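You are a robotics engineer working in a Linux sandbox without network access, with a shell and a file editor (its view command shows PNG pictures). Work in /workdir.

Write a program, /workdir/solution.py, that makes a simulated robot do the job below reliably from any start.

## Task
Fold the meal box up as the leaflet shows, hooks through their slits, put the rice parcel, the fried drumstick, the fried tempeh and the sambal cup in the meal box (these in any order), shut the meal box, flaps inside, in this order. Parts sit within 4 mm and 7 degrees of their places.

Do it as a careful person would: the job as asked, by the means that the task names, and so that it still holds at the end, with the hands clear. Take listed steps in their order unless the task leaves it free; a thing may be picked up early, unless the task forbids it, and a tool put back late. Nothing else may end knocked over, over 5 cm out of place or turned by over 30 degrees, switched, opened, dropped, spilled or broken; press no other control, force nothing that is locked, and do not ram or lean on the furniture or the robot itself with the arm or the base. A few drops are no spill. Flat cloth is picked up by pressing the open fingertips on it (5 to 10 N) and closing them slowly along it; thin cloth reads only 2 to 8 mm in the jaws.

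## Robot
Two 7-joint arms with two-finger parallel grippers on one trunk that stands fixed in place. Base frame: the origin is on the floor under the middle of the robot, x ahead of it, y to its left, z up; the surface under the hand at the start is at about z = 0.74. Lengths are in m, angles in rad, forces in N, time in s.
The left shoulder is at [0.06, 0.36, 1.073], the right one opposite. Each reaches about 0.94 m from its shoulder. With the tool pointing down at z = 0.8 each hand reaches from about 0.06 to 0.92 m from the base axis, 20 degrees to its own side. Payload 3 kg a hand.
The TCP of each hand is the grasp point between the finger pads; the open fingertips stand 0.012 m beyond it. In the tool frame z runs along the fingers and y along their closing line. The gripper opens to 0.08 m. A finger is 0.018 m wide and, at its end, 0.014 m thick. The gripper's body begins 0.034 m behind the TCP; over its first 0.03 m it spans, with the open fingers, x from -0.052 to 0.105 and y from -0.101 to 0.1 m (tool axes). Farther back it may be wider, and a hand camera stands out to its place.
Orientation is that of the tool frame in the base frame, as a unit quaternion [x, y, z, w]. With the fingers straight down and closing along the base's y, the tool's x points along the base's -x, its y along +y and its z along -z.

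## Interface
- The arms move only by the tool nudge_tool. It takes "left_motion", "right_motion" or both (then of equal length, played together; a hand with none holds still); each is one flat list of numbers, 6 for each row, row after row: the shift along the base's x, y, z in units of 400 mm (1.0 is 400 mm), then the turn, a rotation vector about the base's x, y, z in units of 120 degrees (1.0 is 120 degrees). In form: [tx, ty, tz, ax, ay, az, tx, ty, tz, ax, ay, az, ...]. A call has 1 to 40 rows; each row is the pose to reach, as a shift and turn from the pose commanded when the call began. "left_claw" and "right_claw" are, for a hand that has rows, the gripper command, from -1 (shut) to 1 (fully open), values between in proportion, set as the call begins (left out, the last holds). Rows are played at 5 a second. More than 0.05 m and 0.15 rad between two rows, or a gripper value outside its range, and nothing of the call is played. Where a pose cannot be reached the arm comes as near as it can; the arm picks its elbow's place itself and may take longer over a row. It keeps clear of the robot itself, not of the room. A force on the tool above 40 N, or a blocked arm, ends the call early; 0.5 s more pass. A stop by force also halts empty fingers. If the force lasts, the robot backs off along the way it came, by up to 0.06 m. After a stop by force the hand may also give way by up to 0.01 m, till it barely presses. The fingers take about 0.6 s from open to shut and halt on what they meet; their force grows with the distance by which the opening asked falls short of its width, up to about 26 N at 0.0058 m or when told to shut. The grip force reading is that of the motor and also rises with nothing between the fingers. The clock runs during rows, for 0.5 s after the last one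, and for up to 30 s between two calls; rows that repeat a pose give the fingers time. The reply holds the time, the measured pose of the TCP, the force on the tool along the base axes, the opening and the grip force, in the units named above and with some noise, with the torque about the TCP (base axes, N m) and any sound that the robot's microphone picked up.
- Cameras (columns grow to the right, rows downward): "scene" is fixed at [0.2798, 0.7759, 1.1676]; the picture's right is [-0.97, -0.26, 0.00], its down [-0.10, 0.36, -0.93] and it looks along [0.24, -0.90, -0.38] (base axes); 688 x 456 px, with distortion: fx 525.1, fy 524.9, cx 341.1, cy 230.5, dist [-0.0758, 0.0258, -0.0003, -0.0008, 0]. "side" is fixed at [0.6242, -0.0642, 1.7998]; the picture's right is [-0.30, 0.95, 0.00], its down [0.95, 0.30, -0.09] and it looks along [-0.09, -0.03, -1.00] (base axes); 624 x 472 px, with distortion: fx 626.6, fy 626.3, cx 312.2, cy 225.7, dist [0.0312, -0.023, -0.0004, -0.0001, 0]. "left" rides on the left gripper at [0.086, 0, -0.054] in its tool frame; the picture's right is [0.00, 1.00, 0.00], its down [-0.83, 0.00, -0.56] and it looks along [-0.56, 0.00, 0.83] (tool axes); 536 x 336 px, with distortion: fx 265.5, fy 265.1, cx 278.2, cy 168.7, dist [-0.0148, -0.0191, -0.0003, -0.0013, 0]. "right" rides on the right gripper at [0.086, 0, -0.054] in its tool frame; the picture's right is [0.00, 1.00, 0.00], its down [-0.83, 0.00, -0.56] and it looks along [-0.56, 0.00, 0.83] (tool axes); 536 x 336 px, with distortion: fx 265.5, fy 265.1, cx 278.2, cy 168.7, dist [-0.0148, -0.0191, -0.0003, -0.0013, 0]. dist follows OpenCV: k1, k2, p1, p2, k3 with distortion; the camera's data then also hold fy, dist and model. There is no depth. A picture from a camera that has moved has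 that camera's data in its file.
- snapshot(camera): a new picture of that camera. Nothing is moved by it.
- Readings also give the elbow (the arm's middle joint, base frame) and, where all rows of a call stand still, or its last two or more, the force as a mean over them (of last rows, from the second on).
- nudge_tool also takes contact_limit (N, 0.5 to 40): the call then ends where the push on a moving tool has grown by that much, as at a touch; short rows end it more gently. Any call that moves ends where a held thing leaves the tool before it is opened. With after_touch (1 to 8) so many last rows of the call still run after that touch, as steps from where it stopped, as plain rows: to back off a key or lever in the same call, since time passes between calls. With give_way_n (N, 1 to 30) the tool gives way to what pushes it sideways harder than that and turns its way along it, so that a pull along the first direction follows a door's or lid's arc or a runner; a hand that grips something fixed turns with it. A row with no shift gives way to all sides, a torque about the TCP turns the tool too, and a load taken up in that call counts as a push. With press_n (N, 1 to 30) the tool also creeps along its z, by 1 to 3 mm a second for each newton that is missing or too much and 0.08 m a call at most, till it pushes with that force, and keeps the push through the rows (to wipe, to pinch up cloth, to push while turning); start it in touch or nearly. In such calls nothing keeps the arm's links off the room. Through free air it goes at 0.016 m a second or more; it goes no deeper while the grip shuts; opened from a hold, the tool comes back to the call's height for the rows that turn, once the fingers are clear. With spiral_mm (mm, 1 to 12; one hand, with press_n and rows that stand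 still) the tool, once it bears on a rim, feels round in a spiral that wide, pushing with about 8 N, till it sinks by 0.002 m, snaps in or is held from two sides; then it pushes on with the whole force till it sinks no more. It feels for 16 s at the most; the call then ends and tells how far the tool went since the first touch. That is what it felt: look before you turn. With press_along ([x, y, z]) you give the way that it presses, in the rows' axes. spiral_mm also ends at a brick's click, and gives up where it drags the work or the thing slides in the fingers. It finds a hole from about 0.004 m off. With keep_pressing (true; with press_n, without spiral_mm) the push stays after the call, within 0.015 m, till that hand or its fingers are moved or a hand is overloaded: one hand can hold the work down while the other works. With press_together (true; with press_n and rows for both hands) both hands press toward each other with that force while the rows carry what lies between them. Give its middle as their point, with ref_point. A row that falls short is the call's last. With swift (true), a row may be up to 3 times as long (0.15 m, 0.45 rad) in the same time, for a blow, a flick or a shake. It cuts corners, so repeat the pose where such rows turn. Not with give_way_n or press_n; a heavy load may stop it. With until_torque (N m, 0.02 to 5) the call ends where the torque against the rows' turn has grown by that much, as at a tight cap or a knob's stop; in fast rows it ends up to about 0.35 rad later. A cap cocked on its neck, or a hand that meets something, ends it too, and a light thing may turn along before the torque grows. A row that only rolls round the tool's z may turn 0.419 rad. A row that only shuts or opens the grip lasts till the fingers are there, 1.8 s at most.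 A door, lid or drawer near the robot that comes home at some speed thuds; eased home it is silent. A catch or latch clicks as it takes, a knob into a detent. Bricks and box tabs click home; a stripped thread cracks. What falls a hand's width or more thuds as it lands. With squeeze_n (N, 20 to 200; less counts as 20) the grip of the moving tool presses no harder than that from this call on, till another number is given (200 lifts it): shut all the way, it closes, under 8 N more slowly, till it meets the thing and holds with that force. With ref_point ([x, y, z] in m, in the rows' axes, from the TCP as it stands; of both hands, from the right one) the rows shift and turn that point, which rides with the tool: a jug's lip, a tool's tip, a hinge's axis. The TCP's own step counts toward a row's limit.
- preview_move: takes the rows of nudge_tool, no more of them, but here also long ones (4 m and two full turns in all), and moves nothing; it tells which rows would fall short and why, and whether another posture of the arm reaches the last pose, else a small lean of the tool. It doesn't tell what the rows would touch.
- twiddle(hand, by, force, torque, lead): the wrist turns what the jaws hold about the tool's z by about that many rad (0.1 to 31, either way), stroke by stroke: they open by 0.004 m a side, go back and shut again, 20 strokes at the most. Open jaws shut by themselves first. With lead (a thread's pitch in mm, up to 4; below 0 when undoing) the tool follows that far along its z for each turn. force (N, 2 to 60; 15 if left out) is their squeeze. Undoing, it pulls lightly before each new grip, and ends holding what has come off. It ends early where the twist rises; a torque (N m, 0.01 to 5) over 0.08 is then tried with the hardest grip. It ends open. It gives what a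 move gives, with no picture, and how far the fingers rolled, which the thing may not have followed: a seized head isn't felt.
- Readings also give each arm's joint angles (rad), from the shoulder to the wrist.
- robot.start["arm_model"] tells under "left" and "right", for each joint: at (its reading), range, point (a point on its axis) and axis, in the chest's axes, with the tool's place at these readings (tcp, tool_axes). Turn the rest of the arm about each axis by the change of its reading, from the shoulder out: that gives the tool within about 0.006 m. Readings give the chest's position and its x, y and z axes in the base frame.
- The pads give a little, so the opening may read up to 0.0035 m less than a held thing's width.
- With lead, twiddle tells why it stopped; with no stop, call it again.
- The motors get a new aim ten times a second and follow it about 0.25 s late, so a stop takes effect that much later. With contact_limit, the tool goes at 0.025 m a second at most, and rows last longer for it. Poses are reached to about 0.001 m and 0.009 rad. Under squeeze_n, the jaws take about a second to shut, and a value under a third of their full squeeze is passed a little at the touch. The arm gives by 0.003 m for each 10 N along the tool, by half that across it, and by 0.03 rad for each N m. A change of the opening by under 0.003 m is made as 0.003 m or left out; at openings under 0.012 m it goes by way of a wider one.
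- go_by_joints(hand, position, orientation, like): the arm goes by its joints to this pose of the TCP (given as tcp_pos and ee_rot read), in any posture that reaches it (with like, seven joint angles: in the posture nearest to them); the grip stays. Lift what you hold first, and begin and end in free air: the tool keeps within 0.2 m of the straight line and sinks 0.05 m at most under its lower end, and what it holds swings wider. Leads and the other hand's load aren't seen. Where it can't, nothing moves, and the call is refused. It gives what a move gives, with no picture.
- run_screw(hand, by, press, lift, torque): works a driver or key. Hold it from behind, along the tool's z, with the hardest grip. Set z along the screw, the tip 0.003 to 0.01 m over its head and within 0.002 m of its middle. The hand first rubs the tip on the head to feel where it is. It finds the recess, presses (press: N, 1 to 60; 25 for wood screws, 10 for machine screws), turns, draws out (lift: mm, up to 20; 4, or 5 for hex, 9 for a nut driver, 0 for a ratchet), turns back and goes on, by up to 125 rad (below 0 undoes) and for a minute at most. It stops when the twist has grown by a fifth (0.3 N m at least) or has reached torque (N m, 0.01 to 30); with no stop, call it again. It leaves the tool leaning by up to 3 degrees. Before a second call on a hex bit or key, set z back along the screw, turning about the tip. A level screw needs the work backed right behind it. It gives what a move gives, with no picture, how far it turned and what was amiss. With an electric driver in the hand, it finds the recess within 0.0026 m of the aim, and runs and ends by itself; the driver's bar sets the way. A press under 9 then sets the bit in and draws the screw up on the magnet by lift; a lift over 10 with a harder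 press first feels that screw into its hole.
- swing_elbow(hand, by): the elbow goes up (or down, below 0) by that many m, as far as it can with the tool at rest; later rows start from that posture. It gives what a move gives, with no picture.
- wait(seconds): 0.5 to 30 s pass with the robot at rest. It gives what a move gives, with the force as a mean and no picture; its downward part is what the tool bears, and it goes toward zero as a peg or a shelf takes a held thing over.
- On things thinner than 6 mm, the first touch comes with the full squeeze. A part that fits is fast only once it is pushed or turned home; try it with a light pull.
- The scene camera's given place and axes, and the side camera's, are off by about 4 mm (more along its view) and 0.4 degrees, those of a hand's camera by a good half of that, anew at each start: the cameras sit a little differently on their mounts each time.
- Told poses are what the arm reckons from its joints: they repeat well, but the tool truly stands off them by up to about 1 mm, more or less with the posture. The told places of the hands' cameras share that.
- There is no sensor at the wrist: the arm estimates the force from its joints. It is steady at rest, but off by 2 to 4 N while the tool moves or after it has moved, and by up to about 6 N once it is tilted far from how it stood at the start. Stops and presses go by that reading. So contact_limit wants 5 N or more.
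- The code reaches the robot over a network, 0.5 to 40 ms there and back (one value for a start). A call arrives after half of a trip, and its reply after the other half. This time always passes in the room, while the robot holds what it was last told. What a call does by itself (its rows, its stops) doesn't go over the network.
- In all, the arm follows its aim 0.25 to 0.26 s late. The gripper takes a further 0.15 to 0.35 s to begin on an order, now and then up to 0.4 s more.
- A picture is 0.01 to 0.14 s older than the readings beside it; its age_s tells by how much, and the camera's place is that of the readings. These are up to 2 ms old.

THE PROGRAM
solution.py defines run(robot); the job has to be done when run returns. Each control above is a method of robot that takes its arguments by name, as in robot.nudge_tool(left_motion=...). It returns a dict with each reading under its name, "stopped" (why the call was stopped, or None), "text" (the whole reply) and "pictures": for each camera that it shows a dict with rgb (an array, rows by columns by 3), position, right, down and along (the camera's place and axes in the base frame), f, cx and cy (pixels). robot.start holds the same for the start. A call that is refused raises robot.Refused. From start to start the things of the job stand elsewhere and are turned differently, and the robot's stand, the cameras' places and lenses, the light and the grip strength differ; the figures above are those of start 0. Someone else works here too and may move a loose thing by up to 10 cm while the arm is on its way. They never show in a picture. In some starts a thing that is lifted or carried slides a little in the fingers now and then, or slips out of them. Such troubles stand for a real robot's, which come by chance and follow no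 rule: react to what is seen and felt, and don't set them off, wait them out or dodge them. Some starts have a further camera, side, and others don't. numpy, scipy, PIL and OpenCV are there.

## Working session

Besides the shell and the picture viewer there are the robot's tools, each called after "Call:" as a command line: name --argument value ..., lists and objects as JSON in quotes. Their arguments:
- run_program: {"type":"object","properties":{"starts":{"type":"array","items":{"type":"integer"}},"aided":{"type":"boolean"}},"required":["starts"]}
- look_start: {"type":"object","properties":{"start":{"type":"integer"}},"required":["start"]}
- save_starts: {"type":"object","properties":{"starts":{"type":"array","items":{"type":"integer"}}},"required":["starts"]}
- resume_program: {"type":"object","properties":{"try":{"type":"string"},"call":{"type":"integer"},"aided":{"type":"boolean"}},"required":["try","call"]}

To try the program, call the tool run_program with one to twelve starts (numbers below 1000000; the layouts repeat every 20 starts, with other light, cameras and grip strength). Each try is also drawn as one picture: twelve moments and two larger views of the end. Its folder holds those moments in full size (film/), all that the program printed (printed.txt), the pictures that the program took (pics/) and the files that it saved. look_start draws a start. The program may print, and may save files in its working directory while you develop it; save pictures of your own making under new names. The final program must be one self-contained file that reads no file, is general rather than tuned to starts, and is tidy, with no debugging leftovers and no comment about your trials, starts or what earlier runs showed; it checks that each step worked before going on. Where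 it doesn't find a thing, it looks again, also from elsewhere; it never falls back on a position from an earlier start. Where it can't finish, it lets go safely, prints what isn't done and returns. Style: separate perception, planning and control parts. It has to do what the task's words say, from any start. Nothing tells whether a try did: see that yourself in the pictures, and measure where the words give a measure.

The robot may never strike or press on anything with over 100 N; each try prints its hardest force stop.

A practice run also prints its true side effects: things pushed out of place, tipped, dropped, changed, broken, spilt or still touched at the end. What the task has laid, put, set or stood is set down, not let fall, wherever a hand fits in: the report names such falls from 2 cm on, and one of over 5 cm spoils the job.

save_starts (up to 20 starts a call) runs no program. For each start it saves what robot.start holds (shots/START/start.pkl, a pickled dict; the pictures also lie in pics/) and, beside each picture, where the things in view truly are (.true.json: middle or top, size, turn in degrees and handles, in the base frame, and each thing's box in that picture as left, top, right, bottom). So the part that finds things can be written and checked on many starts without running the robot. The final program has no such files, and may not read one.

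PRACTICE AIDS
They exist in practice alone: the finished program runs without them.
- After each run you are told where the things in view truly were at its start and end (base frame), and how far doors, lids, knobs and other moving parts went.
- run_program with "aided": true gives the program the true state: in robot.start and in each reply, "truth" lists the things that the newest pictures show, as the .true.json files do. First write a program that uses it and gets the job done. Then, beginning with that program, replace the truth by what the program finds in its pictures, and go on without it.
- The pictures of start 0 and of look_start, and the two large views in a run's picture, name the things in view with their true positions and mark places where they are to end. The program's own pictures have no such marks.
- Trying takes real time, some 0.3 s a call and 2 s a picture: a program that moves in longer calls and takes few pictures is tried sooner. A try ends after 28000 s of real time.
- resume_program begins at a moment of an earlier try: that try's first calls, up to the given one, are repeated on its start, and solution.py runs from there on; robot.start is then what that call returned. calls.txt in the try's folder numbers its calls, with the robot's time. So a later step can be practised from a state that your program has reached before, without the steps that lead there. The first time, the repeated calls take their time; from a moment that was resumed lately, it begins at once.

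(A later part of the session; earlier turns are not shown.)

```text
truly, parts that move: meal box front left hook turns from 90 (shut) to 0 (open) degrees: 0 at the start, -0.1 to 172 on the way, 88.2 at the end; meal box front right hook turns from 90 (shut) to 0 (open) degrees: 0 at the start, -0.1 to 172 on the way, 87.7 at the end; meal box front left corner tab turns from 90 (shut) to 0 (open) degrees: 0 at the start, -0.2 to 90.6 on the way, 89.6 at the end; meal box left wall turns from 90 (shut) to 0 (open) degrees: 0 at the start, 0 to 167.5 on the way, 89.6 at the end; meal box front right corner tab turns from 90 (shut) to 0 (open) degrees: 0 at the start, -0.2 to 90.6 on the way, 89.8 at the end; meal box right wall turns from 90 (shut) to 0 (open) degrees: 0 at the start, 0 to 167.4 on the way, 89.6 at the end; meal box back left hook turns from 90 (shut) to 0 (open) degrees: 0 at the start, -0.1 to 172 on the way, 87.5 at the end; meal box back left corner tab turns from 90 (shut) to 0 (open) degrees: 0 at the start, -0.2 to 124.3 on the way, 89.7 at the end
The meal box is folded, filled and shut.

start 263: the program ran to its end; ended at 902 s after 565 calls; force stops 2, the hardest at 40 N; side effects: none; picture: runs/070_start263/film.png
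truly, at the start (base frame, m): meal box middle [0.523, 0.017, 0.741], turned 129.0 degrees; rice parcel middle [0.604, -0.37, 0.76], turned 109.0 degrees; meal box inside top [0.523, 0.017, 0.741], turned 129.0 degrees; fried drumstick middle [0.521, 0.34, 0.759], turned 165.0 degrees; fried tempeh middle [0.538, 0.43, 0.753], turned 151.0 degrees; sambal cup middle [0.692, -0.333, 0.757], turned 113.0 degrees; meal box front right corner tab middle [0.521, 0.156, 0.741], turned to 0.0 degrees (shut 90.0, open 0.0); meal box front right hook middle [0.497, 0.17, 0.741], turned to 0.0 degrees (shut 90.0, open 0.0); meal box left lid wing middle [0.448, -0.166, 0.741], turned to 0.0 degrees (shut 90.0, open 0.0); meal box back left corner tab middle [0.525, -0.121, 0.741], turned to 0.0 degrees (shut 90.0, open 0.0); meal box back left hook middle [0.548, -0.136, 0.741], turned to 0.0 degrees (shut 90.0, open 0.0); meal box front wall middle [0.59, 0.072, 0.741], turned to -0.0 degrees (shut 90.0, open 0.0); yellow tray middle [0.517, 0.369, 0.746], turned 157.0 degrees; meal box lid middle [0.388, -0.092, 0.741], turned to -0.0 degrees (shut 90.0, open 0.0); meal box back wall middle [0.455, -0.038, 0.741], turned to -0.0 degrees (shut 90.0, open 0.0); meal box left wall middle [0.596, -0.074, 0.741], turned to 0.0 degrees (shut 90.0, open 0.0)
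truly, at the end (base frame, m): meal box middle [0.454, -0.001, 0.741], turned -89.0 degrees; rice parcel middle [0.473, -0.052, 0.757], turned 85.0 degrees; meal box inside top [0.454, -0.001, 0.741], turned -89.0 degrees; fried tempeh middle [0.479, -0.002, 0.75], turned -179.0 degrees; sambal cup middle [0.426, -0.011, 0.754], turned 94.0 degrees; meal box left lid wing middle [0.455, 0.084, 0.788], turned to 94.2 degrees (shut 90.0, open 0.0); meal box right lid wing middle [0.458, -0.087, 0.788], turned to 92.4 degrees (shut 90.0, open 0.0); meal box left wall middle [0.452, 0.087, 0.77], turned to 89.6 degrees (shut 90.0, open 0.0); meal box right wall middle [0.456, -0.09, 0.77], turned to 89.6 degrees (shut 90.0, open 0.0); meal box back left corner tab middle [0.492, 0.09, 0.768], turned to 89.7 degrees (shut 90.0, open 0.0); meal box back right corner tab middle [0.496, -0.091, 0.768], turned to 89.7 degrees (shut 90.0, open 0.0); meal box front left corner tab middle [0.412, 0.088, 0.768], turned to 89.6 degrees (shut 90.0, open 0.0); meal box front right corner tab middle [0.416, -0.092, 0.768], turned to 89.6 degrees (shut 90.0, open 0.0); meal box back left hook middle [0.471, 0.084, 0.76], turned to 88.1 degrees (shut 90.0, open 0.0); meal box back right hook middle [0.474, -0.086, 0.76], turned to 88.0 degrees (shut 90.0, open 0.0); meal box front left hook middle [0.434, 0.084, 0.759], turned to 87.5 degrees (shut 90.0, open 0.0)
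truly, parts that move: meal box front right corner tab turns from 90 (shut) to 0 (open) degrees: 0 at the start, -0.2 to 90.6 on the way, 89.6 at the end; meal box front right hook turns from 90 (shut) to 0 (open) degrees: 0 at the start, -0.1 to 172 on the way, 88.2 at the end; meal box left lid wing turns from 90 (shut) to 0 (open) degrees: 0 at the start, -0.1 to 172 on the way, 94.2 at the end; meal box back left corner tab turns from 90 (shut) to 0 (open) degrees: 0 at the start, -0.2 to 121.5 on the way, 89.7 at the end; meal box back left hook turns from 90 (shut) to 0 (open) degrees: 0 at the start, -0.3 to 172 on the way, 88.1 at the end; meal box front wall turns from 90 (shut) to 0 (open) degrees: -0 at the start, -0 to 90.5 on the way, 89.5 at the end; meal box lid turns from 90 (shut) to 0 (open) degrees: -0 at the start, -1.9 to 91.2 on the way, 91.2 at the end; meal box back wall turns from 90 (shut) to 0 (open) degrees: -0 at the start, -0 to 90.5 on the way, 88.6 at the end
Setback in trying to bend the back right tab: a move was stopped in row 6 (right hand): the force on the tool passed its limit at 40 N (the readings are from after the stop); the commanded pose is now the measured one
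Setback in trying to bend the back right tab: a move was stopped in row 10 (right hand): the force on the tool passed its limit at 40 N (the readings are from after the stop); the commanded pose is now the measured one
The meal box is folded, filled and shut.

start 264: the program ran to its end; ended at 911 s after 545 calls; force stops 1, the hardest at 40 N; side effects: none; picture: runs/070_start264/film.png
truly, at the start (base frame, m): meal box middle [0.52, 0.014, 0.741], turned -58.0 degrees; rice parcel middle [0.53, -0.273, 0.76], turned -97.0 degrees; meal box inside top [0.52, 0.014, 0.741], turned -58.0 degrees; fried drumstick middle [0.525, 0.302, 0.759], turned -111.0 degrees; fried tempeh middle [0.437, 0.327, 0.753], turned -125.0 degrees; sambal cup middle [0.435, -0.268, 0.757], turned -93.0 degrees; yellow tray middle [0.496, 0.3, 0.746], turned -119.0 degrees; meal box back left hook middle [0.512, 0.169, 0.741], turned to 0.0 degrees (shut 90.0, open 0.0); meal box right wall middle [0.583, -0.085, 0.741], turned to 0.0 degrees (shut 90.0, open 0.0); meal box front right hook middle [0.528, -0.141, 0.741], turned to 0.0 degrees (shut 90.0, open 0.0); meal box back left corner tab middle [0.534, 0.152, 0.741], turned to 0.0 degrees (shut 90.0, open 0.0); meal box back right hook middle [0.657, -0.059, 0.741], turned to 0.0 degrees (shut 90.0, open 0.0); meal box left wall middle [0.457, 0.113, 0.741], turned to 0.0 degrees (shut 90.0, open 0.0); meal box front right corner tab middle [0.506, -0.124, 0.741], turned to 0.0 degrees (shut 90.0, open 0.0); meal box back right corner tab middle [0.651, -0.032, 0.741], turned to 0.0 degrees (shut 90.0, open 0.0); pink tray middle [0.49, -0.271, 0.746], turned -93.0 degrees
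truly, at the end (base frame, m): meal box middle [0.448, 0.004, 0.741], turned -90.0 degrees; rice parcel middle [0.464, -0.048, 0.757], turned -92.0 degrees; meal box inside top [0.448, 0.004, 0.741], turned -90.0 degrees; fried drumstick middle [0.454, 0.052, 0.756], turned 72.0 degrees; fried tempeh middle [0.476, 0.0, 0.75], turned -177.0 degrees; sambal cup middle [0.422, -0.006, 0.754], turned -132.0 degrees; meal box left lid wing middle [0.451, 0.089, 0.789], turned to 92.4 degrees (shut 90.0, open 0.0); meal box right lid wing middle [0.45, -0.082, 0.789], turned to 92.5 degrees (shut 90.0, open 0.0); meal box left wall middle [0.448, 0.092, 0.77], turned to 89.6 degrees (shut 90.0, open 0.0); meal box right wall middle [0.447, -0.085, 0.77], turned to 89.6 degrees (shut 90.0, open 0.0); meal box back right corner tab middle [0.487, -0.087, 0.768], turned to 89.7 degrees (shut 90.0, open 0.0); meal box back left corner tab middle [0.488, 0.094, 0.768], turned to 89.7 degrees (shut 90.0, open 0.0); meal box front left corner tab middle [0.408, 0.094, 0.768], turned to 89.6 degrees (shut 90.0, open 0.0); meal box front right corner tab middle [0.408, -0.087, 0.768], turned to 89.6 degrees (shut 90.0, open 0.0); meal box back right hook middle [0.466, -0.082, 0.76], turned to 87.9 degrees (shut 90.0, open 0.0); meal box back left hook middle [0.467, 0.089, 0.76], turned to 88.8 degrees (shut 90.0, open 0.0)
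truly, parts that move: meal box back left hook turns from 90 (shut) to 0 (open) degrees: 0 at the start, -0.1 to 172 on the way, 88.8 at the end; meal box right wall turns from 90 (shut) to 0 (open) degrees: 0 at the start, 0 to 167.7 on the way, 89.6 at the end; meal box front right hook turns from 90 (shut) to 0 (open) degrees: 0 at the start, -0.1 to 172 on the way, 87.3 at the end; meal box back left corner tab turns from 90 (shut) to 0 (open) degrees: 0 at the start, -0.2 to 123.5 on the way, 89.7 at the end; meal box back right hook turns from 90 (shut) to 0 (open) degrees: 0 at the start, -0.1 to 172 on the way, 87.9 at the end; meal box left wall turns from 90 (shut) to 0 (open) degrees: 0 at the start, 0 to 168.4 on the way, 89.6 at the end; meal box front right corner tab turns from 90 (shut) to 0 (open) degrees: 0 at the start, -0.2 to 90.6 on the way, 89.6 at the end; meal box back right corner tab turns from 90 (shut) to 0 (open) degrees: 0 at the start, -0.1 to 122.8 on the way, 89.7 at the end
Setback in trying to bend the back right tab: a move was stopped in row 5 (right hand): the force on the tool passed its limit at 40 N (the readings are from after the stop); the commanded pose is now the measured one
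The meal box is folded, filled and shut.

start 265: the program ran to its end; ended at 848 s after 507 calls; force stops 0; side effects: none; picture: runs/070_start265/film.png
truly, at the start (base frame, m): meal box middle [0.614, 0.057, 0.741], turned -21.0 degrees; rice parcel middle [0.572, -0.389, 0.76], turned -172.0 degrees; meal box inside top [0.614, 0.057, 0.741], turned -21.0 degrees; fried drumstick middle [0.666, 0.428, 0.759], turned -94.0 degrees; fried tempeh middle [0.574, 0.428, 0.753], turned -108.0 degrees; sambal cup middle [0.552, -0.296, 0.757], turned -168.0 degrees; meal box left lid wing middle [0.587, 0.253, 0.741], turned to 0.0 degrees (shut 90.0, open 0.0); pink tray middle [0.563, -0.35, 0.746], turned -168.0 degrees; meal box back left hook middle [0.515, 0.177, 0.741], turned to 0.0 degrees (shut 90.0, open 0.0); meal box back left corner tab middle [0.543, 0.176, 0.741], turned to 0.0 degrees (shut 90.0, open 0.0); meal box front wall middle [0.583, -0.024, 0.741], turned to -0.0 degrees (shut 90.0, open 0.0); yellow tray middle [0.639, 0.419, 0.746], turned -102.0 degrees; meal box lid middle [0.676, 0.219, 0.741], turned to -0.0 degrees (shut 90.0, open 0.0); meal box tuck flap middle [0.702, 0.285, 0.741], turned to 0.0 degrees (shut 90.0, open 0.0); meal box front left corner tab middle [0.482, 0.016, 0.741], turned to 0.0 degrees (shut 90.0, open 0.0); meal box front right corner tab middle [0.686, -0.061, 0.741], turned to 0.0 degrees (shut 90.0, open 0.0)
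truly, at the end (base frame, m): meal box middle [0.555, -0.003, 0.741], turned -88.0 degrees; rice parcel middle [0.572, -0.05, 0.757], turned 88.0 degrees; meal box inside top [0.555, -0.003, 0.741], turned -88.0 degrees; fried drumstick middle [0.555, 0.046, 0.756], turned 72.0 degrees; fried tempeh middle [0.579, -0.003, 0.75], turned -177.0 degrees; sambal cup middle [0.525, -0.012, 0.754], turned 178.0 degrees; meal box left lid wing middle [0.555, 0.083, 0.787], turned to 92.7 degrees (shut 90.0, open 0.0); meal box right lid wing middle [0.562, -0.088, 0.787], turned to 92.9 degrees (shut 90.0, open 0.0); meal box left wall middle [0.552, 0.086, 0.77], turned to 89.8 degrees (shut 90.0, open 0.0); meal box right wall middle [0.559, -0.091, 0.77], turned to 89.6 degrees (shut 90.0, open 0.0); meal box back left corner tab middle [0.592, 0.089, 0.768], turned to 89.7 degrees (shut 90.0, open 0.0); meal box back right corner tab middle [0.599, -0.091, 0.768], turned to 89.7 degrees (shut 90.0, open 0.0); meal box front right corner tab middle [0.519, -0.094, 0.768], turned to 89.6 degrees (shut 90.0, open 0.0); meal box front left corner tab middle [0.512, 0.086, 0.768], turned to 89.9 degrees (shut 90.0, open 0.0); meal box back left hook middle [0.57, 0.083, 0.76], turned to 88.3 degrees (shut 90.0, open 0.0); meal box back right hook middle [0.577, -0.087, 0.76], turned to 88.2 degrees (shut 90.0, open 0.0)
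truly, parts that move: meal box left lid wing turns from 90 (shut) to 0 (open) degrees: 0 at the start, -4.5 to 172 on the way, 92.7 at the end; meal box back left hook turns from 90 (shut) to 0 (open) degrees: 0 at the start, -0.1 to 172 on the way, 88.3 at the end; meal box back left corner tab turns from 90 (shut) to 0 (open) degrees: 0 at the start, -0.2 to 126 on the way, 89.7 at the end; meal box front wall turns from 90 (shut) to 0 (open) degrees: -0 at the start, -0 to 90.5 on the way, 89.6 at the end; meal box lid turns from 90 (shut) to 0 (open) degrees: -0 at the start, -2.4 to 92.2 on the way, 92.2 at the end; meal box tuck flap turns from 90 (shut) to 0 (open) degrees: 0 at the start, -0.3 to 108.3 on the way, 85 at the end; meal box front left corner tab turns from 90 (shut) to 0 (open) degrees: 0 at the start, -0.2 to 90.7 on the way, 89.9 at the end; meal box front right corner tab turns from 90 (shut) to 0 (open) degrees: 0 at the start, -0.1 to 90.6 on the way, 89.6 at the end
The meal box is folded, filled and shut.

start 266: the program ran to its end; ended at 897 s after 537 calls; force stops 0; side effects: none; picture: runs/070_start266/film.png
truly, at the start (base frame, m): meal box middle [0.503, -0.11, 0.741], turned -127.0 degrees; rice parcel middle [0.648, -0.543, 0.76], turned -67.0 degrees; meal box inside top [0.503, -0.11, 0.741], turned -127.0 degrees; fried drumstick middle [0.545, 0.187, 0.759], turned -76.0 degrees; fried tempeh middle [0.459, 0.158, 0.753], turned -90.0 degrees; sambal cup middle [0.563, -0.586, 0.757], turned -63.0 degrees; meal box back right hook middle [0.482, -0.263, 0.741], turned to 0.0 degrees (shut 90.0, open 0.0); meal box front left corner tab middle [0.5, 0.029, 0.741], turned to 0.0 degrees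 (shut 90.0, open 0.0); meal box front wall middle [0.434, -0.057, 0.741], turned to -0.0 degrees (shut 90.0, open 0.0); meal box back right corner tab middle [0.505, -0.248, 0.741], turned to 0.0 degrees (shut 90.0, open 0.0); meal box front left hook middle [0.523, 0.044, 0.741], turned to 0.0 degrees (shut 90.0, open 0.0); meal box right lid wing middle [0.583, -0.29, 0.741], turned to 0.0 degrees (shut 90.0, open 0.0); meal box right wall middle [0.432, -0.203, 0.741], turned to 0.0 degrees (shut 90.0, open 0.0); pink tray middle [0.612, -0.561, 0.746], turned -63.0 degrees; meal box left wall middle [0.573, -0.016, 0.741], turned to 0.0 degrees (shut 90.0, open 0.0); yellow tray middle [0.523, 0.17, 0.746], turned -84.0 degrees
truly, at the end (base frame, m): meal box middle [0.456, -0.11, 0.741], turned -86.0 degrees; rice parcel middle [0.478, -0.161, 0.757], turned -87.0 degrees; meal box inside top [0.456, -0.11, 0.741], turned -86.0 degrees; fried drumstick middle [0.458, -0.061, 0.756], turned 76.0 degrees; fried tempeh middle [0.487, -0.116, 0.75], turned 3.0 degrees; sambal cup middle [0.432, -0.123, 0.754], turned -47.0 degrees; meal box right lid wing middle [0.465, -0.195, 0.789], turned to 92.7 degrees (shut 90.0, open 0.0); meal box left lid wing middle [0.453, -0.025, 0.789], turned to 92.9 degrees (shut 90.0, open 0.0); meal box right wall middle [0.462, -0.199, 0.77], turned to 89.6 degrees (shut 90.0, open 0.0); meal box left wall middle [0.45, -0.022, 0.77], turned to 89.6 degrees (shut 90.0, open 0.0); meal box back right corner tab middle [0.503, -0.198, 0.768], turned to 89.6 degrees (shut 90.0, open 0.0); meal box back left corner tab middle [0.49, -0.018, 0.768], turned to 89.6 degrees (shut 90.0, open 0.0); meal box front right corner tab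 middle [0.423, -0.203, 0.768], turned to 89.6 degrees (shut 90.0, open 0.0); meal box front left corner tab middle [0.41, -0.023, 0.768], turned to 89.7 degrees (shut 90.0, open 0.0); meal box back left hook middle [0.469, -0.024, 0.76], turned to 88.3 degrees (shut 90.0, open 0.0); meal box front left hook middle [0.432, -0.027, 0.759], turned to 88.3 degrees (shut 90.0, open 0.0)
truly, parts that move: meal box back right hook turns from 90 (shut) to 0 (open) degrees: 0 at the start, -0.1 to 172 on the way, 88.8 at the end; meal box front left corner tab turns from 90 (shut) to 0 (open) degrees: 0 at the start, -0.2 to 90.6 on the way, 89.7 at the end; meal box front wall turns from 90 (shut) to 0 (open) degrees: -0 at the start, -0 to 90.5 on the way, 89.6 at the end; meal box back right corner tab turns from 90 (shut) to 0 (open) degrees: 0 at the start, -0.2 to 124.7 on the way, 89.6 at the end; meal box front left hook turns from 90 (shut) to 0 (open) degrees: 0 at the start, -0.1 to 172 on the way, 88.3 at the end; meal box right lid wing turns from 90 (shut) to 0 (open) degrees: 0 at the start, -0.2 to 172 on the way, 92.7 at the end; meal box right wall turns from 90 (shut) to 0 (open) degrees: 0 at the start, 0 to 168.4 on the way, 89.6 at the end; meal box left wall turns from 90 (shut) to 0 (open) degrees: 0 at the start, 0 to 167.8 on the way, 89.6 at the end
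The meal box is folded, filled and shut.

start 267: the program ran to its end; ended at 848 s after 512 calls; force stops 0; side effects: none; picture: runs/070_start267/film.png
truly, at the start (base frame, m): meal box middle [0.521, 0.113, 0.741], turned -158.0 degrees; rice parcel middle [0.526, -0.342, 0.76], turned 109.0 degrees; meal box inside top [0.521, 0.113, 0.741], turned -158.0 degrees; fried drumstick middle [0.644, 0.393, 0.759], turned 84.0 degrees; fried tempeh middle [0.735, 0.391, 0.753], turned 70.0 degrees; sambal cup middle [0.614, -0.305, 0.757], turned 113.0 degrees; meal box front left hook middle [0.618, 0.234, 0.741], turned to 0.0 degrees (shut 90.0, open 0.0); meal box front left corner tab middle [0.59, 0.233, 0.741], turned to 0.0 degrees (shut 90.0, open 0.0); yellow tray middle [0.671, 0.402, 0.746], turned 76.0 degrees; meal box left wall middle [0.629, 0.157, 0.741], turned to 0.0 degrees (shut 90.0, open 0.0); meal box tuck flap middle [0.611, -0.113, 0.741], turned to 0.0 degrees (shut 90.0, open 0.0); meal box front wall middle [0.488, 0.194, 0.741], turned to -0.0 degrees (shut 90.0, open 0.0); meal box lid middle [0.585, -0.048, 0.741], turned to -0.0 degrees (shut 90.0, open 0.0); meal box right lid wing middle [0.496, -0.083, 0.741], turned to 0.0 degrees (shut 90.0, open 0.0); pink tray middle [0.563, -0.326, 0.746], turned 113.0 degrees; meal box back left hook middle [0.674, 0.092, 0.741], turned to 0.0 degrees (shut 90.0, open 0.0)
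truly, at the end (base frame, m): meal box middle [0.461, 0.006, 0.741], turned -90.0 degrees; rice parcel middle [0.475, -0.042, 0.757], turned 105.0 degrees; meal box inside top [0.461, 0.006, 0.741], turned -90.0 degrees; fried drumstick middle [0.463, 0.06, 0.756], turned 82.0 degrees; fried tempeh middle [0.49, 0.006, 0.75], turned -1.0 degrees; sambal cup middle [0.434, -0.002, 0.754], turned 92.0 degrees; meal box right lid wing middle [0.463, -0.08, 0.789], turned to 92.8 degrees (shut 90.0, open 0.0); meal box left lid wing middle [0.464, 0.091, 0.789], turned to 92.6 degrees (shut 90.0, open 0.0); meal box right wall middle [0.46, -0.083, 0.77], turned to 89.7 degrees (shut 90.0, open 0.0); meal box left wall middle [0.462, 0.094, 0.77], turned to 89.6 degrees (shut 90.0, open 0.0); meal box back left corner tab middle [0.502, 0.096, 0.768], turned to 89.6 degrees (shut 90.0, open 0.0); meal box back right corner tab middle [0.501, -0.085, 0.768], turned to 89.7 degrees (shut 90.0, open 0.0); meal box front right corner tab middle [0.421, -0.084, 0.768], turned to 89.8 degrees (shut 90.0, open 0.0); meal box front left corner tab middle [0.422, 0.096, 0.768], turned to 89.6 degrees (shut 90.0, open 0.0); meal box back right hook middle [0.479, -0.08, 0.76], turned to 88.3 degrees (shut 90.0, open 0.0); meal box back left hook middle [0.48, 0.091, 0.76], turned to 88.0 degrees (shut 90.0, open 0.0)
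truly, parts that move: meal box front left hook turns from 90 (shut) to 0 (open) degrees: 0 at the start, -0.3 to 172 on the way, 87.5 at the end; meal box front left corner tab turns from 90 (shut) to 0 (open) degrees: 0 at the start, -0.1 to 90.6 on the way, 89.6 at the end; meal box left wall turns from 90 (shut) to 0 (open) degrees: 0 at the start, 0 to 168.1 on the way, 89.6 at the end; meal box tuck flap turns from 90 (shut) to 0 (open) degrees: 0 at the start, -3.1 to 105.7 on the way, 85.5 at the end; meal box front wall turns from 90 (shut) to 0 (open) degrees: -0 at the start, -0 to 90 on the way, 89.1 at the end; meal box lid turns from 90 (shut) to 0 (open) degrees: -0 at the start, -1.4 to 91.1 on the way, 91.1 at the end; meal box right lid wing turns from 90 (shut) to 0 (open) degrees: 0 at the start, 0 to 172 on the way, 92.8 at the end; meal box back left hook turns from 90 (shut) to 0 (open) degrees: 0 at the start, -0.1 to 172 on the way, 88 at the end
The meal box is folded, filled and shut.

start 268: the program ran to its end; ended at 913 s after 556 calls; force stops 1, the hardest at 40 N; side effects: none; picture: runs/070_start268/film.png
truly, at the start (base frame, m): meal box middle [0.623, 0.013, 0.741], turned -169.0 degrees; rice parcel middle [0.602, -0.334, 0.76], turned 23.0 degrees; meal box inside top [0.623, 0.013, 0.741], turned -169.0 degrees; fried drumstick middle [0.676, 0.365, 0.759], turned 45.0 degrees; fried tempeh middle [0.746, 0.305, 0.753], turned 31.0 degrees; sambal cup middle [0.645, -0.418, 0.757], turned 27.0 degrees; meal box right lid wing middle [0.563, -0.176, 0.741], turned to 0.0 degrees (shut 90.0, open 0.0); meal box back right hook middle [0.505, -0.089, 0.741], turned to 0.0 degrees (shut 90.0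, open 0.0); meal box back right corner tab middle [0.533, -0.093, 0.741], turned to 0.0 degrees (shut 90.0, open 0.0); meal box tuck flap middle [0.671, -0.227, 0.741], turned to 0.0 degrees (shut 90.0, open 0.0); meal box lid middle [0.657, -0.157, 0.741], turned to -0.0 degrees (shut 90.0, open 0.0); pink tray middle [0.62, -0.369, 0.746], turned 27.0 degrees; meal box back wall middle [0.64, -0.073, 0.741], turned to -0.0 degrees (shut 90.0, open 0.0); meal box right wall middle [0.508, -0.011, 0.741], turned to 0.0 degrees (shut 90.0, open 0.0); meal box left lid wing middle [0.751, -0.138, 0.741], turned to 0.0 degrees (shut 90.0, open 0.0); meal box front right corner tab middle [0.499, 0.075, 0.741], turned to 0.0 degrees (shut 90.0, open 0.0)
truly, at the end (base frame, m): meal box middle [0.556, 0.007, 0.741], turned -92.0 degrees; rice parcel middle [0.565, -0.04, 0.757], turned 90.0 degrees; meal box inside top [0.556, 0.007, 0.741], turned -92.0 degrees; fried drumstick middle [0.558, 0.059, 0.756], turned 72.0 degrees; fried tempeh middle [0.581, 0.007, 0.75], turned -2.0 degrees; sambal cup middle [0.53, 0.002, 0.754], turned 8.0 degrees; meal box right lid wing middle [0.555, -0.079, 0.789], turned to 92.1 degrees (shut 90.0, open 0.0); meal box left lid wing middle [0.561, 0.092, 0.789], turned to 92.7 degrees (shut 90.0, open 0.0); meal box right wall middle [0.553, -0.082, 0.77], turned to 89.6 degrees (shut 90.0, open 0.0); meal box left wall middle [0.559, 0.095, 0.77], turned to 89.6 degrees (shut 90.0, open 0.0); meal box back right corner tab middle [0.593, -0.085, 0.768], turned to 89.5 degrees (shut 90.0, open 0.0); meal box back left corner tab middle [0.599, 0.096, 0.768], turned to 89.7 degrees (shut 90.0, open 0.0); meal box front right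 corner tab middle [0.513, -0.082, 0.768], turned to 89.5 degrees (shut 90.0, open 0.0); meal box front left corner tab middle [0.519, 0.098, 0.768], turned to 89.6 degrees (shut 90.0, open 0.0); meal box back right hook middle [0.571, -0.079, 0.76], turned to 87.6 degrees (shut 90.0, open 0.0); meal box back left hook middle [0.577, 0.091, 0.76], turned to 88.0 degrees (shut 90.0, open 0.0)
truly, parts that move: meal box right lid wing turns from 90 (shut) to 0 (open) degrees: 0 at the start, -1.7 to 172 on the way, 92.1 at the end; meal box back right hook turns from 90 (shut) to 0 (open) degrees: 0 at the start, -0.2 to 172 on the way, 87.6 at the end; meal box back right corner tab turns from 90 (shut) to 0 (open) degrees: 0 at the start, -0.2 to 124.8 on the way, 89.5 at the end; meal box tuck flap turns from 90 (shut) to 0 (open) degrees: 0 at the start, -3.6 to 105.6 on the way, 85.6 at the end; meal box lid turns from 90 (shut) to 0 (open) degrees: -0 at the start, -1.8 to 91 on the way, 91 at the end; meal box back wall turns from 90 (shut) to 0 (open) degrees: -0 at the start, -0 to 89.9 on the way, 88.5 at the end; meal box right wall turns from 90 (shut) to 0 (open) degrees: 0 at the start, 0 to 167.7 on the way, 89.6 at the end; meal box left lid wing turns from 90 (shut) to 0 (open) degrees: 0 at the start, -2.7 to 172 on the way, 92.7 at the end
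Setback in trying to fold the back left hook: a move was stopped in row 5 (left hand): the force on the tool passed its limit at 40 N (the readings are from after the stop); the commanded pose is now the measured one
The meal box is folded, filled and shut.

start 269: the program ran to its end; ended at 823 s after 505 calls; force stops 0; side effects: none; picture: runs/070_start269/film.png
truly, at the start (base frame, m): meal box middle [0.482, -0.117, 0.741], turned 46.0 degrees; rice parcel middle [0.585, -0.518, 0.76], turned -169.0 degrees; meal box inside top [0.482, -0.117, 0.741], turned 46.0 degrees; fried drumstick middle [0.442, 0.351, 0.759], turned 15.0 degrees; fried tempeh middle [0.473, 0.265, 0.753], turned 1.0 degrees; sambal cup middle [0.56, -0.427, 0.757], turned -165.0 degrees; meal box back right hook middle [0.522, 0.033, 0.741], turned to 0.0 degrees (shut 90.0, open 0.0); meal box back right corner tab middle [0.497, 0.021, 0.741], turned to 0.0 degrees (shut 90.0, open 0.0); meal box right lid wing middle [0.425, 0.072, 0.741], turned to 0.0 degrees (shut 90.0, open 0.0); yellow tray middle [0.46, 0.329, 0.746], turned 7.0 degrees; meal box right wall middle [0.564, -0.033, 0.741], turned to 0.0 degrees (shut 90.0, open 0.0); pink tray middle [0.575, -0.48, 0.746], turned -165.0 degrees; meal box front right hook middle [0.631, -0.074, 0.741], turned to 0.0 degrees (shut 90.0, open 0.0); meal box lid middle [0.358, 0.004, 0.741], turned to -0.0 degrees (shut 90.0, open 0.0); meal box front left hook middle [0.442, -0.267, 0.741], turned to 0.0 degrees (shut 90.0, open 0.0); meal box front left corner tab middle [0.467, -0.254, 0.741], turned to 0.0 degrees (shut 90.0, open 0.0)
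truly, at the end (base frame, m): meal box middle [0.447, 0.003, 0.741], turned -90.0 degrees; rice parcel middle [0.463, -0.049, 0.757], turned -98.0 degrees; meal box inside top [0.447, 0.003, 0.741], turned -90.0 degrees; fried drumstick middle [0.446, 0.054, 0.756], turned 76.0 degrees; fried tempeh middle [0.474, -0.001, 0.75], turned 2.0 degrees; sambal cup middle [0.417, -0.01, 0.754], turned -169.0 degrees; meal box left lid wing middle [0.448, 0.088, 0.789], turned to 92.9 degrees (shut 90.0, open 0.0); meal box right lid wing middle [0.449, -0.083, 0.789], turned to 92.2 degrees (shut 90.0, open 0.0); meal box left wall middle [0.446, 0.091, 0.77], turned to 89.6 degrees (shut 90.0, open 0.0); meal box right wall middle [0.447, -0.086, 0.77], turned to 89.7 degrees (shut 90.0, open 0.0); meal box back right corner tab middle [0.487, -0.088, 0.768], turned to 89.6 degrees (shut 90.0, open 0.0); meal box back left corner tab middle [0.486, 0.093, 0.768], turned to 89.7 degrees (shut 90.0, open 0.0); meal box front left corner tab middle [0.407, 0.093, 0.768], turned to 89.6 degrees (shut 90.0, open 0.0); meal box front right corner tab middle [0.407, -0.088, 0.768], turned to 89.6 degrees (shut 90.0, open 0.0); meal box back right hook middle [0.465, -0.083, 0.759], turned to 87.7 degrees (shut 90.0, open 0.0); meal box back left hook middle [0.465, 0.088, 0.759], turned to 87.5 degrees (shut 90.0, open 0.0)
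truly, parts that move: meal box back right hook turns from 90 (shut) to 0 (open) degrees: 0 at the start, -0.2 to 172 on the way, 87.7 at the end; meal box back right corner tab turns from 90 (shut) to 0 (open) degrees: 0 at the start, -0.2 to 121.9 on the way, 89.6 at the end; meal box right lid wing turns from 90 (shut) to 0 (open) degrees: 0 at the start, 0 to 172 on the way, 92.2 at the end; meal box right wall turns from 90 (shut) to 0 (open) degrees: 0 at the start, 0 to 167.7 on the way, 89.7 at the end; meal box front right hook turns from 90 (shut) to 0 (open) degrees: 0 at the start, -0.2 to 172 on the way, 87.6 at the end; meal box lid turns from 90 (shut) to 0 (open) degrees: -0 at the start, -1.3 to 90.2 on the way, 90.2 at the end; meal box front left hook turns from 90 (shut) to 0 (open) degrees: 0 at the start, -0.2 to 172 on the way, 88.1 at the end; meal box front left corner tab turns from 90 (shut) to 0 (open) degrees: 0 at the start, -0.1 to 90.6 on the way, 89.6 at the end
The meal box is folded, filled and shut.

start 270: the program ran to its end; ended at 836 s after 501 calls; force stops 0; side effects: none; picture: runs/070_start270/film.png
truly, at the start (base frame, m): meal box middle [0.686, -0.259, 0.741], turned 54.0 degrees; rice parcel middle [0.685, -0.539, 0.76], turned 24.0 degrees; meal box inside top [0.686, -0.259, 0.741], turned 54.0 degrees; fried drumstick middle [0.627, 0.257, 0.759], turned 18.0 degrees; fried tempeh middle [0.663, 0.172, 0.753], turned 4.0 degrees; sambal cup middle [0.73, -0.623, 0.757], turned 28.0 degrees; meal box tuck flap middle [0.489, -0.116, 0.741], turned to 0.0 degrees (shut 90.0, open 0.0); meal box right lid wing middle [0.603, -0.08, 0.741], turned to 0.0 degrees (shut 90.0, open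 0.0); meal box lid middle [0.546, -0.157, 0.741], turned to -0.0 degrees (shut 90.0, open 0.0); meal box left lid wing middle [0.49, -0.235, 0.741], turned to 0.0 degrees (shut 90.0, open 0.0); yellow tray middle [0.646, 0.235, 0.746], turned 10.0 degrees; meal box back right corner tab middle [0.681, -0.121, 0.741], turned to 0.0 degrees (shut 90.0, open 0.0)
truly, at the end (base frame, m): meal box middle [0.557, -0.071, 0.741], turned -89.0 degrees; rice parcel middle [0.574, -0.122, 0.757], turned 82.0 degrees; meal box inside top [0.557, -0.071, 0.741], turned -89.0 degrees; fried drumstick middle [0.559, -0.022, 0.756], turned 74.0 degrees; fried tempeh middle [0.588, -0.072, 0.75], turned 1.0 degrees; sambal cup middle [0.53, -0.078, 0.754], turned 23.0 degrees; meal box left lid wing middle [0.559, 0.014, 0.788], turned to 92.6 degrees (shut 90.0, open 0.0); meal box right lid wing middle [0.561, -0.156, 0.788], turned to 92.7 degrees (shut 90.0, open 0.0); meal box left wall middle [0.556, 0.017, 0.77], turned to 89.6 degrees (shut 90.0, open 0.0); meal box right wall middle [0.559, -0.16, 0.77], turned to 89.6 degrees (shut 90.0, open 0.0); meal box back left corner tab middle [0.596, 0.02, 0.768], turned to 89.7 degrees (shut 90.0, open 0.0); meal box back right corner tab middle [0.599, -0.161, 0.768], turned to 89.6 degrees (shut 90.0, open 0.0); meal box front left corner tab middle [0.516, 0.019, 0.768], turned to 89.6 degrees (shut 90.0, open 0.0); meal box front right corner tab middle [0.519, -0.162, 0.768], turned to 89.6 degrees (shut 90.0, open 0.0); meal box back left hook middle [0.574, 0.015, 0.76], turned to 82.2 degrees (shut 90.0, open 0.0); meal box back right hook middle [0.577, -0.156, 0.76], turned to 87.1 degrees (shut 90.0, open 0.0)
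truly, parts that move: meal box tuck flap turns from 90 (shut) to 0 (open) degrees: 0 at the start, -0.4 to 112.5 on the way, 85.8 at the end; meal box right lid wing turns from 90 (shut) to 0 (open) degrees: 0 at the start, 0 to 172 on the way, 92.7 at the end; meal box lid turns from 90 (shut) to 0 (open) degrees: -0 at the start, -2.4 to 91.5 on the way, 91.5 at the end; meal box left lid wing turns from 90 (shut) to 0 (open) degrees: 0 at the start, -2.9 to 172 on the way, 92.6 at the end; meal box back right corner tab turns from 90 (shut) to 0 (open) degrees: 0 at the start, -0.1 to 121.4 on the way, 89.6 at the end; meal box left wall turns from 90 (shut) to 0 (open) degrees: 0 at the start, 0 to 167.1 on the way, 89.6 at the end; meal box front left hook turns from 90 (shut) to 0 (open) degrees: 0 at the start, -0.1 to 172 on the way, 88.3 at the end; meal box back left hook turns from 90 (shut) to 0 (open) degrees: 0 at the start, -0.3 to 172 on the way, 82.2 at the end
The meal box is folded, filled and shut.

start 271: the program ran to its end; ended at 912 s after 539 calls; force stops 2, the hardest at 40 N; side effects: none; picture: runs/070_start271/film.png
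truly, at the start (base frame, m): meal box middle [0.545, -0.189, 0.741], turned -41.0 degrees; rice parcel middle [0.455, -0.44, 0.76], turned 71.0 degrees; meal box inside top [0.545, -0.189, 0.741], turned -41.0 degrees; fried drumstick middle [0.539, 0.202, 0.759], turned -50.0 degrees; fried tempeh middle [0.473, 0.138, 0.753], turned -64.0 degrees; sambal cup middle [0.547, -0.464, 0.757], turned 75.0 degrees; yellow tray middle [0.526, 0.176, 0.746], turned -58.0 degrees; meal box left lid wing middle [0.587, 0.004, 0.741], turned to 0.0 degrees (shut 90.0, open 0.0); meal box back left hook middle [0.494, -0.042, 0.741], turned to 0.0 degrees (shut 90.0, open 0.0); meal box back left corner tab middle [0.52, -0.053, 0.741], turned to 0.0 degrees (shut 90.0, open 0.0); meal box tuck flap middle [0.706, -0.006, 0.741], turned to 0.0 degrees (shut 90.0, open 0.0); meal box lid middle [0.659, -0.059, 0.741], turned to -0.0 degrees (shut 90.0, open 0.0); meal box left wall middle [0.457, -0.111, 0.741], turned to 0.0 degrees (shut 90.0, open 0.0); meal box back wall middle [0.603, -0.123, 0.741], turned to -0.0 degrees (shut 90.0, open 0.0); pink tray middle [0.494, -0.45, 0.746], turned 75.0 degrees; meal box right lid wing middle [0.731, -0.122, 0.741], turned to 0.0 degrees (shut 90.0, open 0.0)
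truly, at the end (base frame, m): meal box middle [0.45, -0.129, 0.741], turned -89.0 degrees; rice parcel middle [0.466, -0.176, 0.757], turned 82.0 degrees; meal box inside top [0.45, -0.129, 0.741], turned -89.0 degrees; fried drumstick middle [0.451, -0.074, 0.756], turned 81.0 degrees; fried tempeh middle [0.476, -0.127, 0.75], turned 0.0 degrees; meal box right lid wing middle [0.454, -0.214, 0.789], turned to 91.9 degrees (shut 90.0, open 0.0); meal box left lid wing middle [0.451, -0.044, 0.789], turned to 93.0 degrees (shut 90.0, open 0.0); meal box right wall middle [0.452, -0.217, 0.77], turned to 89.6 degrees (shut 90.0, open 0.0); meal box left wall middle [0.448, -0.041, 0.77], turned to 89.6 degrees (shut 90.0, open 0.0); meal box back right corner tab middle [0.492, -0.218, 0.768], turned to 89.7 degrees (shut 90.0, open 0.0); meal box back left corner tab middle [0.488, -0.038, 0.768], turned to 89.8 degrees (shut 90.0, open 0.0); meal box front right corner tab middle [0.412, -0.22, 0.768], turned to 89.6 degrees (shut 90.0, open 0.0); meal box front left corner tab middle [0.408, -0.04, 0.768], turned to 89.6 degrees (shut 90.0, open 0.0); meal box back right hook middle [0.47, -0.214, 0.76], turned to 88.5 degrees (shut 90.0, open 0.0); meal box back left hook middle [0.467, -0.043, 0.76], turned to 88.2 degrees (shut 90.0, open 0.0); meal box front right hook middle [0.434, -0.215, 0.759], turned to 88.0 degrees (shut 90.0, open 0.0)
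truly, parts that move: meal box left lid wing turns from 90 (shut) to 0 (open) degrees: 0 at the start, -0.4 to 172 on the way, 93 at the end; meal box back left hook turns from 90 (shut) to 0 (open) degrees: 0 at the start, -0.1 to 172 on the way, 88.2 at the end; meal box back left corner tab turns from 90 (shut) to 0 (open) degrees: 0 at the start, -0.2 to 124.2 on the way, 89.8 at the end; meal box tuck flap turns from 90 (shut) to 0 (open) degrees: 0 at the start, -2.5 to 111.7 on the way, 86.7 at the end; meal box lid turns from 90 (shut) to 0 (open) degrees: -0 at the start, -2.6 to 90.5 on the way, 90.5 at the end; meal box left wall turns from 90 (shut) to 0 (open) degrees: 0 at the start, 0 to 169.1 on the way, 89.6 at the end; meal box back wall turns from 90 (shut) to 0 (open) degrees: -0 at the start, -0 to 90.5 on the way, 88.6 at the end; meal box right lid wing turns from 90 (shut) to 0 (open) degrees: 0 at the start, -0.1 to 172 on the way, 91.9 at the end
Setback in trying to slide the blank to the table's edge: a move was stopped in row 22 (right hand): the force on the tool passed its limit at 40 N (the readings are from after the stop); the commanded pose is now the measured one
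Setback in trying to slide the blank to the table's edge: a move was stopped in row 15 (right hand): the force on the tool passed its limit at 40 N (the readings are from after the stop); the commanded pose is now the measured one
The meal box is folded, filled and shut.
```

```bash
cd /workdir; for d in runs/068* runs/069*; do echo -n "$(basename $d) "; grep '^END' $d/log.txt | grep -o '[FB][LR]H=[0-9.]*\|BW=[0-9.]*' | tr '\n' ' '; echo; done; grep -n "H=" runs/068_start215/log.txt | cut -c1-200 | head -40
```

```text
068_start200 BW=88.9 BRH=92.4 FRH=94.5 BLH=92.2 FLH=92 
068_start202 BW=89.2 BRH=92.4 FRH=92.6 BLH=92.5 FLH=92.7 
068_start203 BW=88.9 BRH=92.7 FRH=92.5 BLH=92.1 FLH=92.6 
068_start204 BW=88.8 BRH=92.4 FRH=92.4 BLH=91.6 FLH=92.7 
068_start206 BW=88.9 BRH=92.1 FRH=91.7 BLH=92.5 FLH=92.2 
068_start207 BW=89.4 BRH=92.8 FRH=92.2 BLH=92.6 FLH=92.3 
068_start208 BW=89.2 BRH=92.5 FRH=92.5 BLH=92.8 FLH=93 
068_start210 BW=89.5 BRH=92.5 FRH=92.1 BLH=92.3 FLH=92.2 
068_start212 BW=89.1 BRH=92.6 FRH=92.7 BLH=92.8 FLH=92.4 
068_start213 BW=88.9 BRH=93 FRH=92.1 BLH=92.9 FLH=92.6 
068_start215 BW=88.9 BRH=82.7 FRH=92.4 BLH=92.6 FLH=92.6 
068_start219 BW=89.3 BRH=92.3 FRH=92.5 BLH=92.2 FLH=92.3 
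069_start221 BW=88.9 BRH=92.8 FRH=92.6 BLH=92 FLH=92.3 
069_start225 BW=88.9 BRH=92.3 FRH=94.4 BLH=92.7 FLH=92.1 
069_start226 BW=88.9 BRH=92.4 FRH=91.9 BLH=90.9 FLH=92.4 
069_start229 BW=88.9 BRH=92.3 FRH=92.1 BLH=92.7 FLH=92.8 
069_start230 BW=89.3 BRH=92.5 FRH=92.2 BLH=91.9 FLH=92.4 
069_start231 BW=88.9 BRH=92.7 FRH=92.4 BLH=92.4 FLH=92 
069_start234 BW=89.6 BRH=92.5 FRH=92.1 BLH=92.5 FLH=92.8 
069_start235 BW=88.9 BRH=92.3 FRH=91 BLH=92.5 FLH=92 
069_start236 BW=88.8 BRH=92.2 FRH=95 BLH=92.4 FLH=92.5 
069_start237 BW=89.3 BRH=92.4 FRH=92.1 BLH=92.7 FLH=93 
069_start238 BW=88.9 BRH=92.6 FRH=91.8 BLH=92.3 FLH=92.5 
069_start255 BW=89.4 BRH=92.3 FRH=91.7 BLH=93 FLH=92 
29:hook 207.9 r[ 0.2 -0.3  0.9] F[ 1. -1.  2.] | [-0. -1.  1.] 1 t0 FLH=172
30:LOOK22 216.5 r [ 535.1 -145.3] 92.3 a0.73 err[-0.3 -0.1] -0.1 FLH=88/94
33:hook 226.2 r[ 0.2 -0.7  1.1] F[0. 3. 5.] | [0. 0. 1.] -0 t0 BLH=172
34:LOOK23 233.0 r [ 535.  -145.1] 92.1 a0.74 err[-0.1 -0. ] -0.1 BLH=90/94
37:met 22.8 242.6 r[-2.3 -0.2 -0.6] F[-8.  2. -1.] | [ 1. -1.  1.] -0 t0 BLH=92.7
41:caught up 0.3 aim 0.3 du -0.7 258.7 r[-3.3 -0.4 -0. ] F[-8.  2.  3.] | [ 0. -1.  1.] -0 t0 BLH=147.2 LID=-2 LWG=34.7
42:prised 260.8 r[-2.5 -0.4  2.8] F[-9.  3.  9.] | [ 1. -1.  1.] -0 t0 BLH=92.9 BLT=55.2
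48:caught up 0.8 aim 0.8 du -1.3 295.6 l[ 2.7 -0.6  0.2] F[ 7.  1. -1.] | [ 0. -2.  1.] -0 t0 BLT=61.3 FLH=92.8
49:hook 299.5 l[-0.5 -0.1  1.2] F[ 2. -1.  1.] | [ 0. -2.  1.] -0 t0 FRH=172
50:LOOK28 304.7 l [ 536.1 -145.4] 92.0 a0.80 err[-0.4  0.9] -0.2 FRH=89/94
53:hook 314.6 l[-0.2 -0.5  1.2] F[ 2. -1.  2.] | [ 0. -1.  1.] -0 t0 BRH=172
54:LOOK29 320.9 l [ 536.6 -145.3] 92.2 a0.78 err[-0.3  0.4] -0.0 BRH=89/94
57:met 21.9 330.6 l[ 1.4 -0.2 -0.9] F[ 4.  1. -2.] | [ 0. -1.  1.] -0 t0 BRH=92.7 RWG=-3.4
61:caught up 0.9 aim 0.9 du -1.1 343.5 l[ 2.9 -0.1 -0.4] F[7. 3. 2.] | [ 0. -1.  1.] -0 t0 BRH=120.2 LID=-1.4 RWG=31.7
62:prised 345.6 l[1.7 0.  3.2] F[9. 3. 9.] | [ 0. -1.  1.] -0 t0 BRH=82.5 BRT=55.8
68:caught up 0.9 aim 0.9 du -0.9 370.3 l[ 1.7 -3.1  1.4] F[ 2. -8. -1.] | [ 1. -0.  1.] 1 t0 FRH=92.6 FW=1
259:END 997.3 LID=91.4 TF=85.9 RW=89.6 RWG=92.6 BW=88.9 BRT=89.5 BRH=82.7 FRT=89.4 FRH=92.4 LW=89.7 LWG=92.4 FW=89.4 BLT=89.6 BLH=92.6 FLT=89.4 FLH=92.6
```

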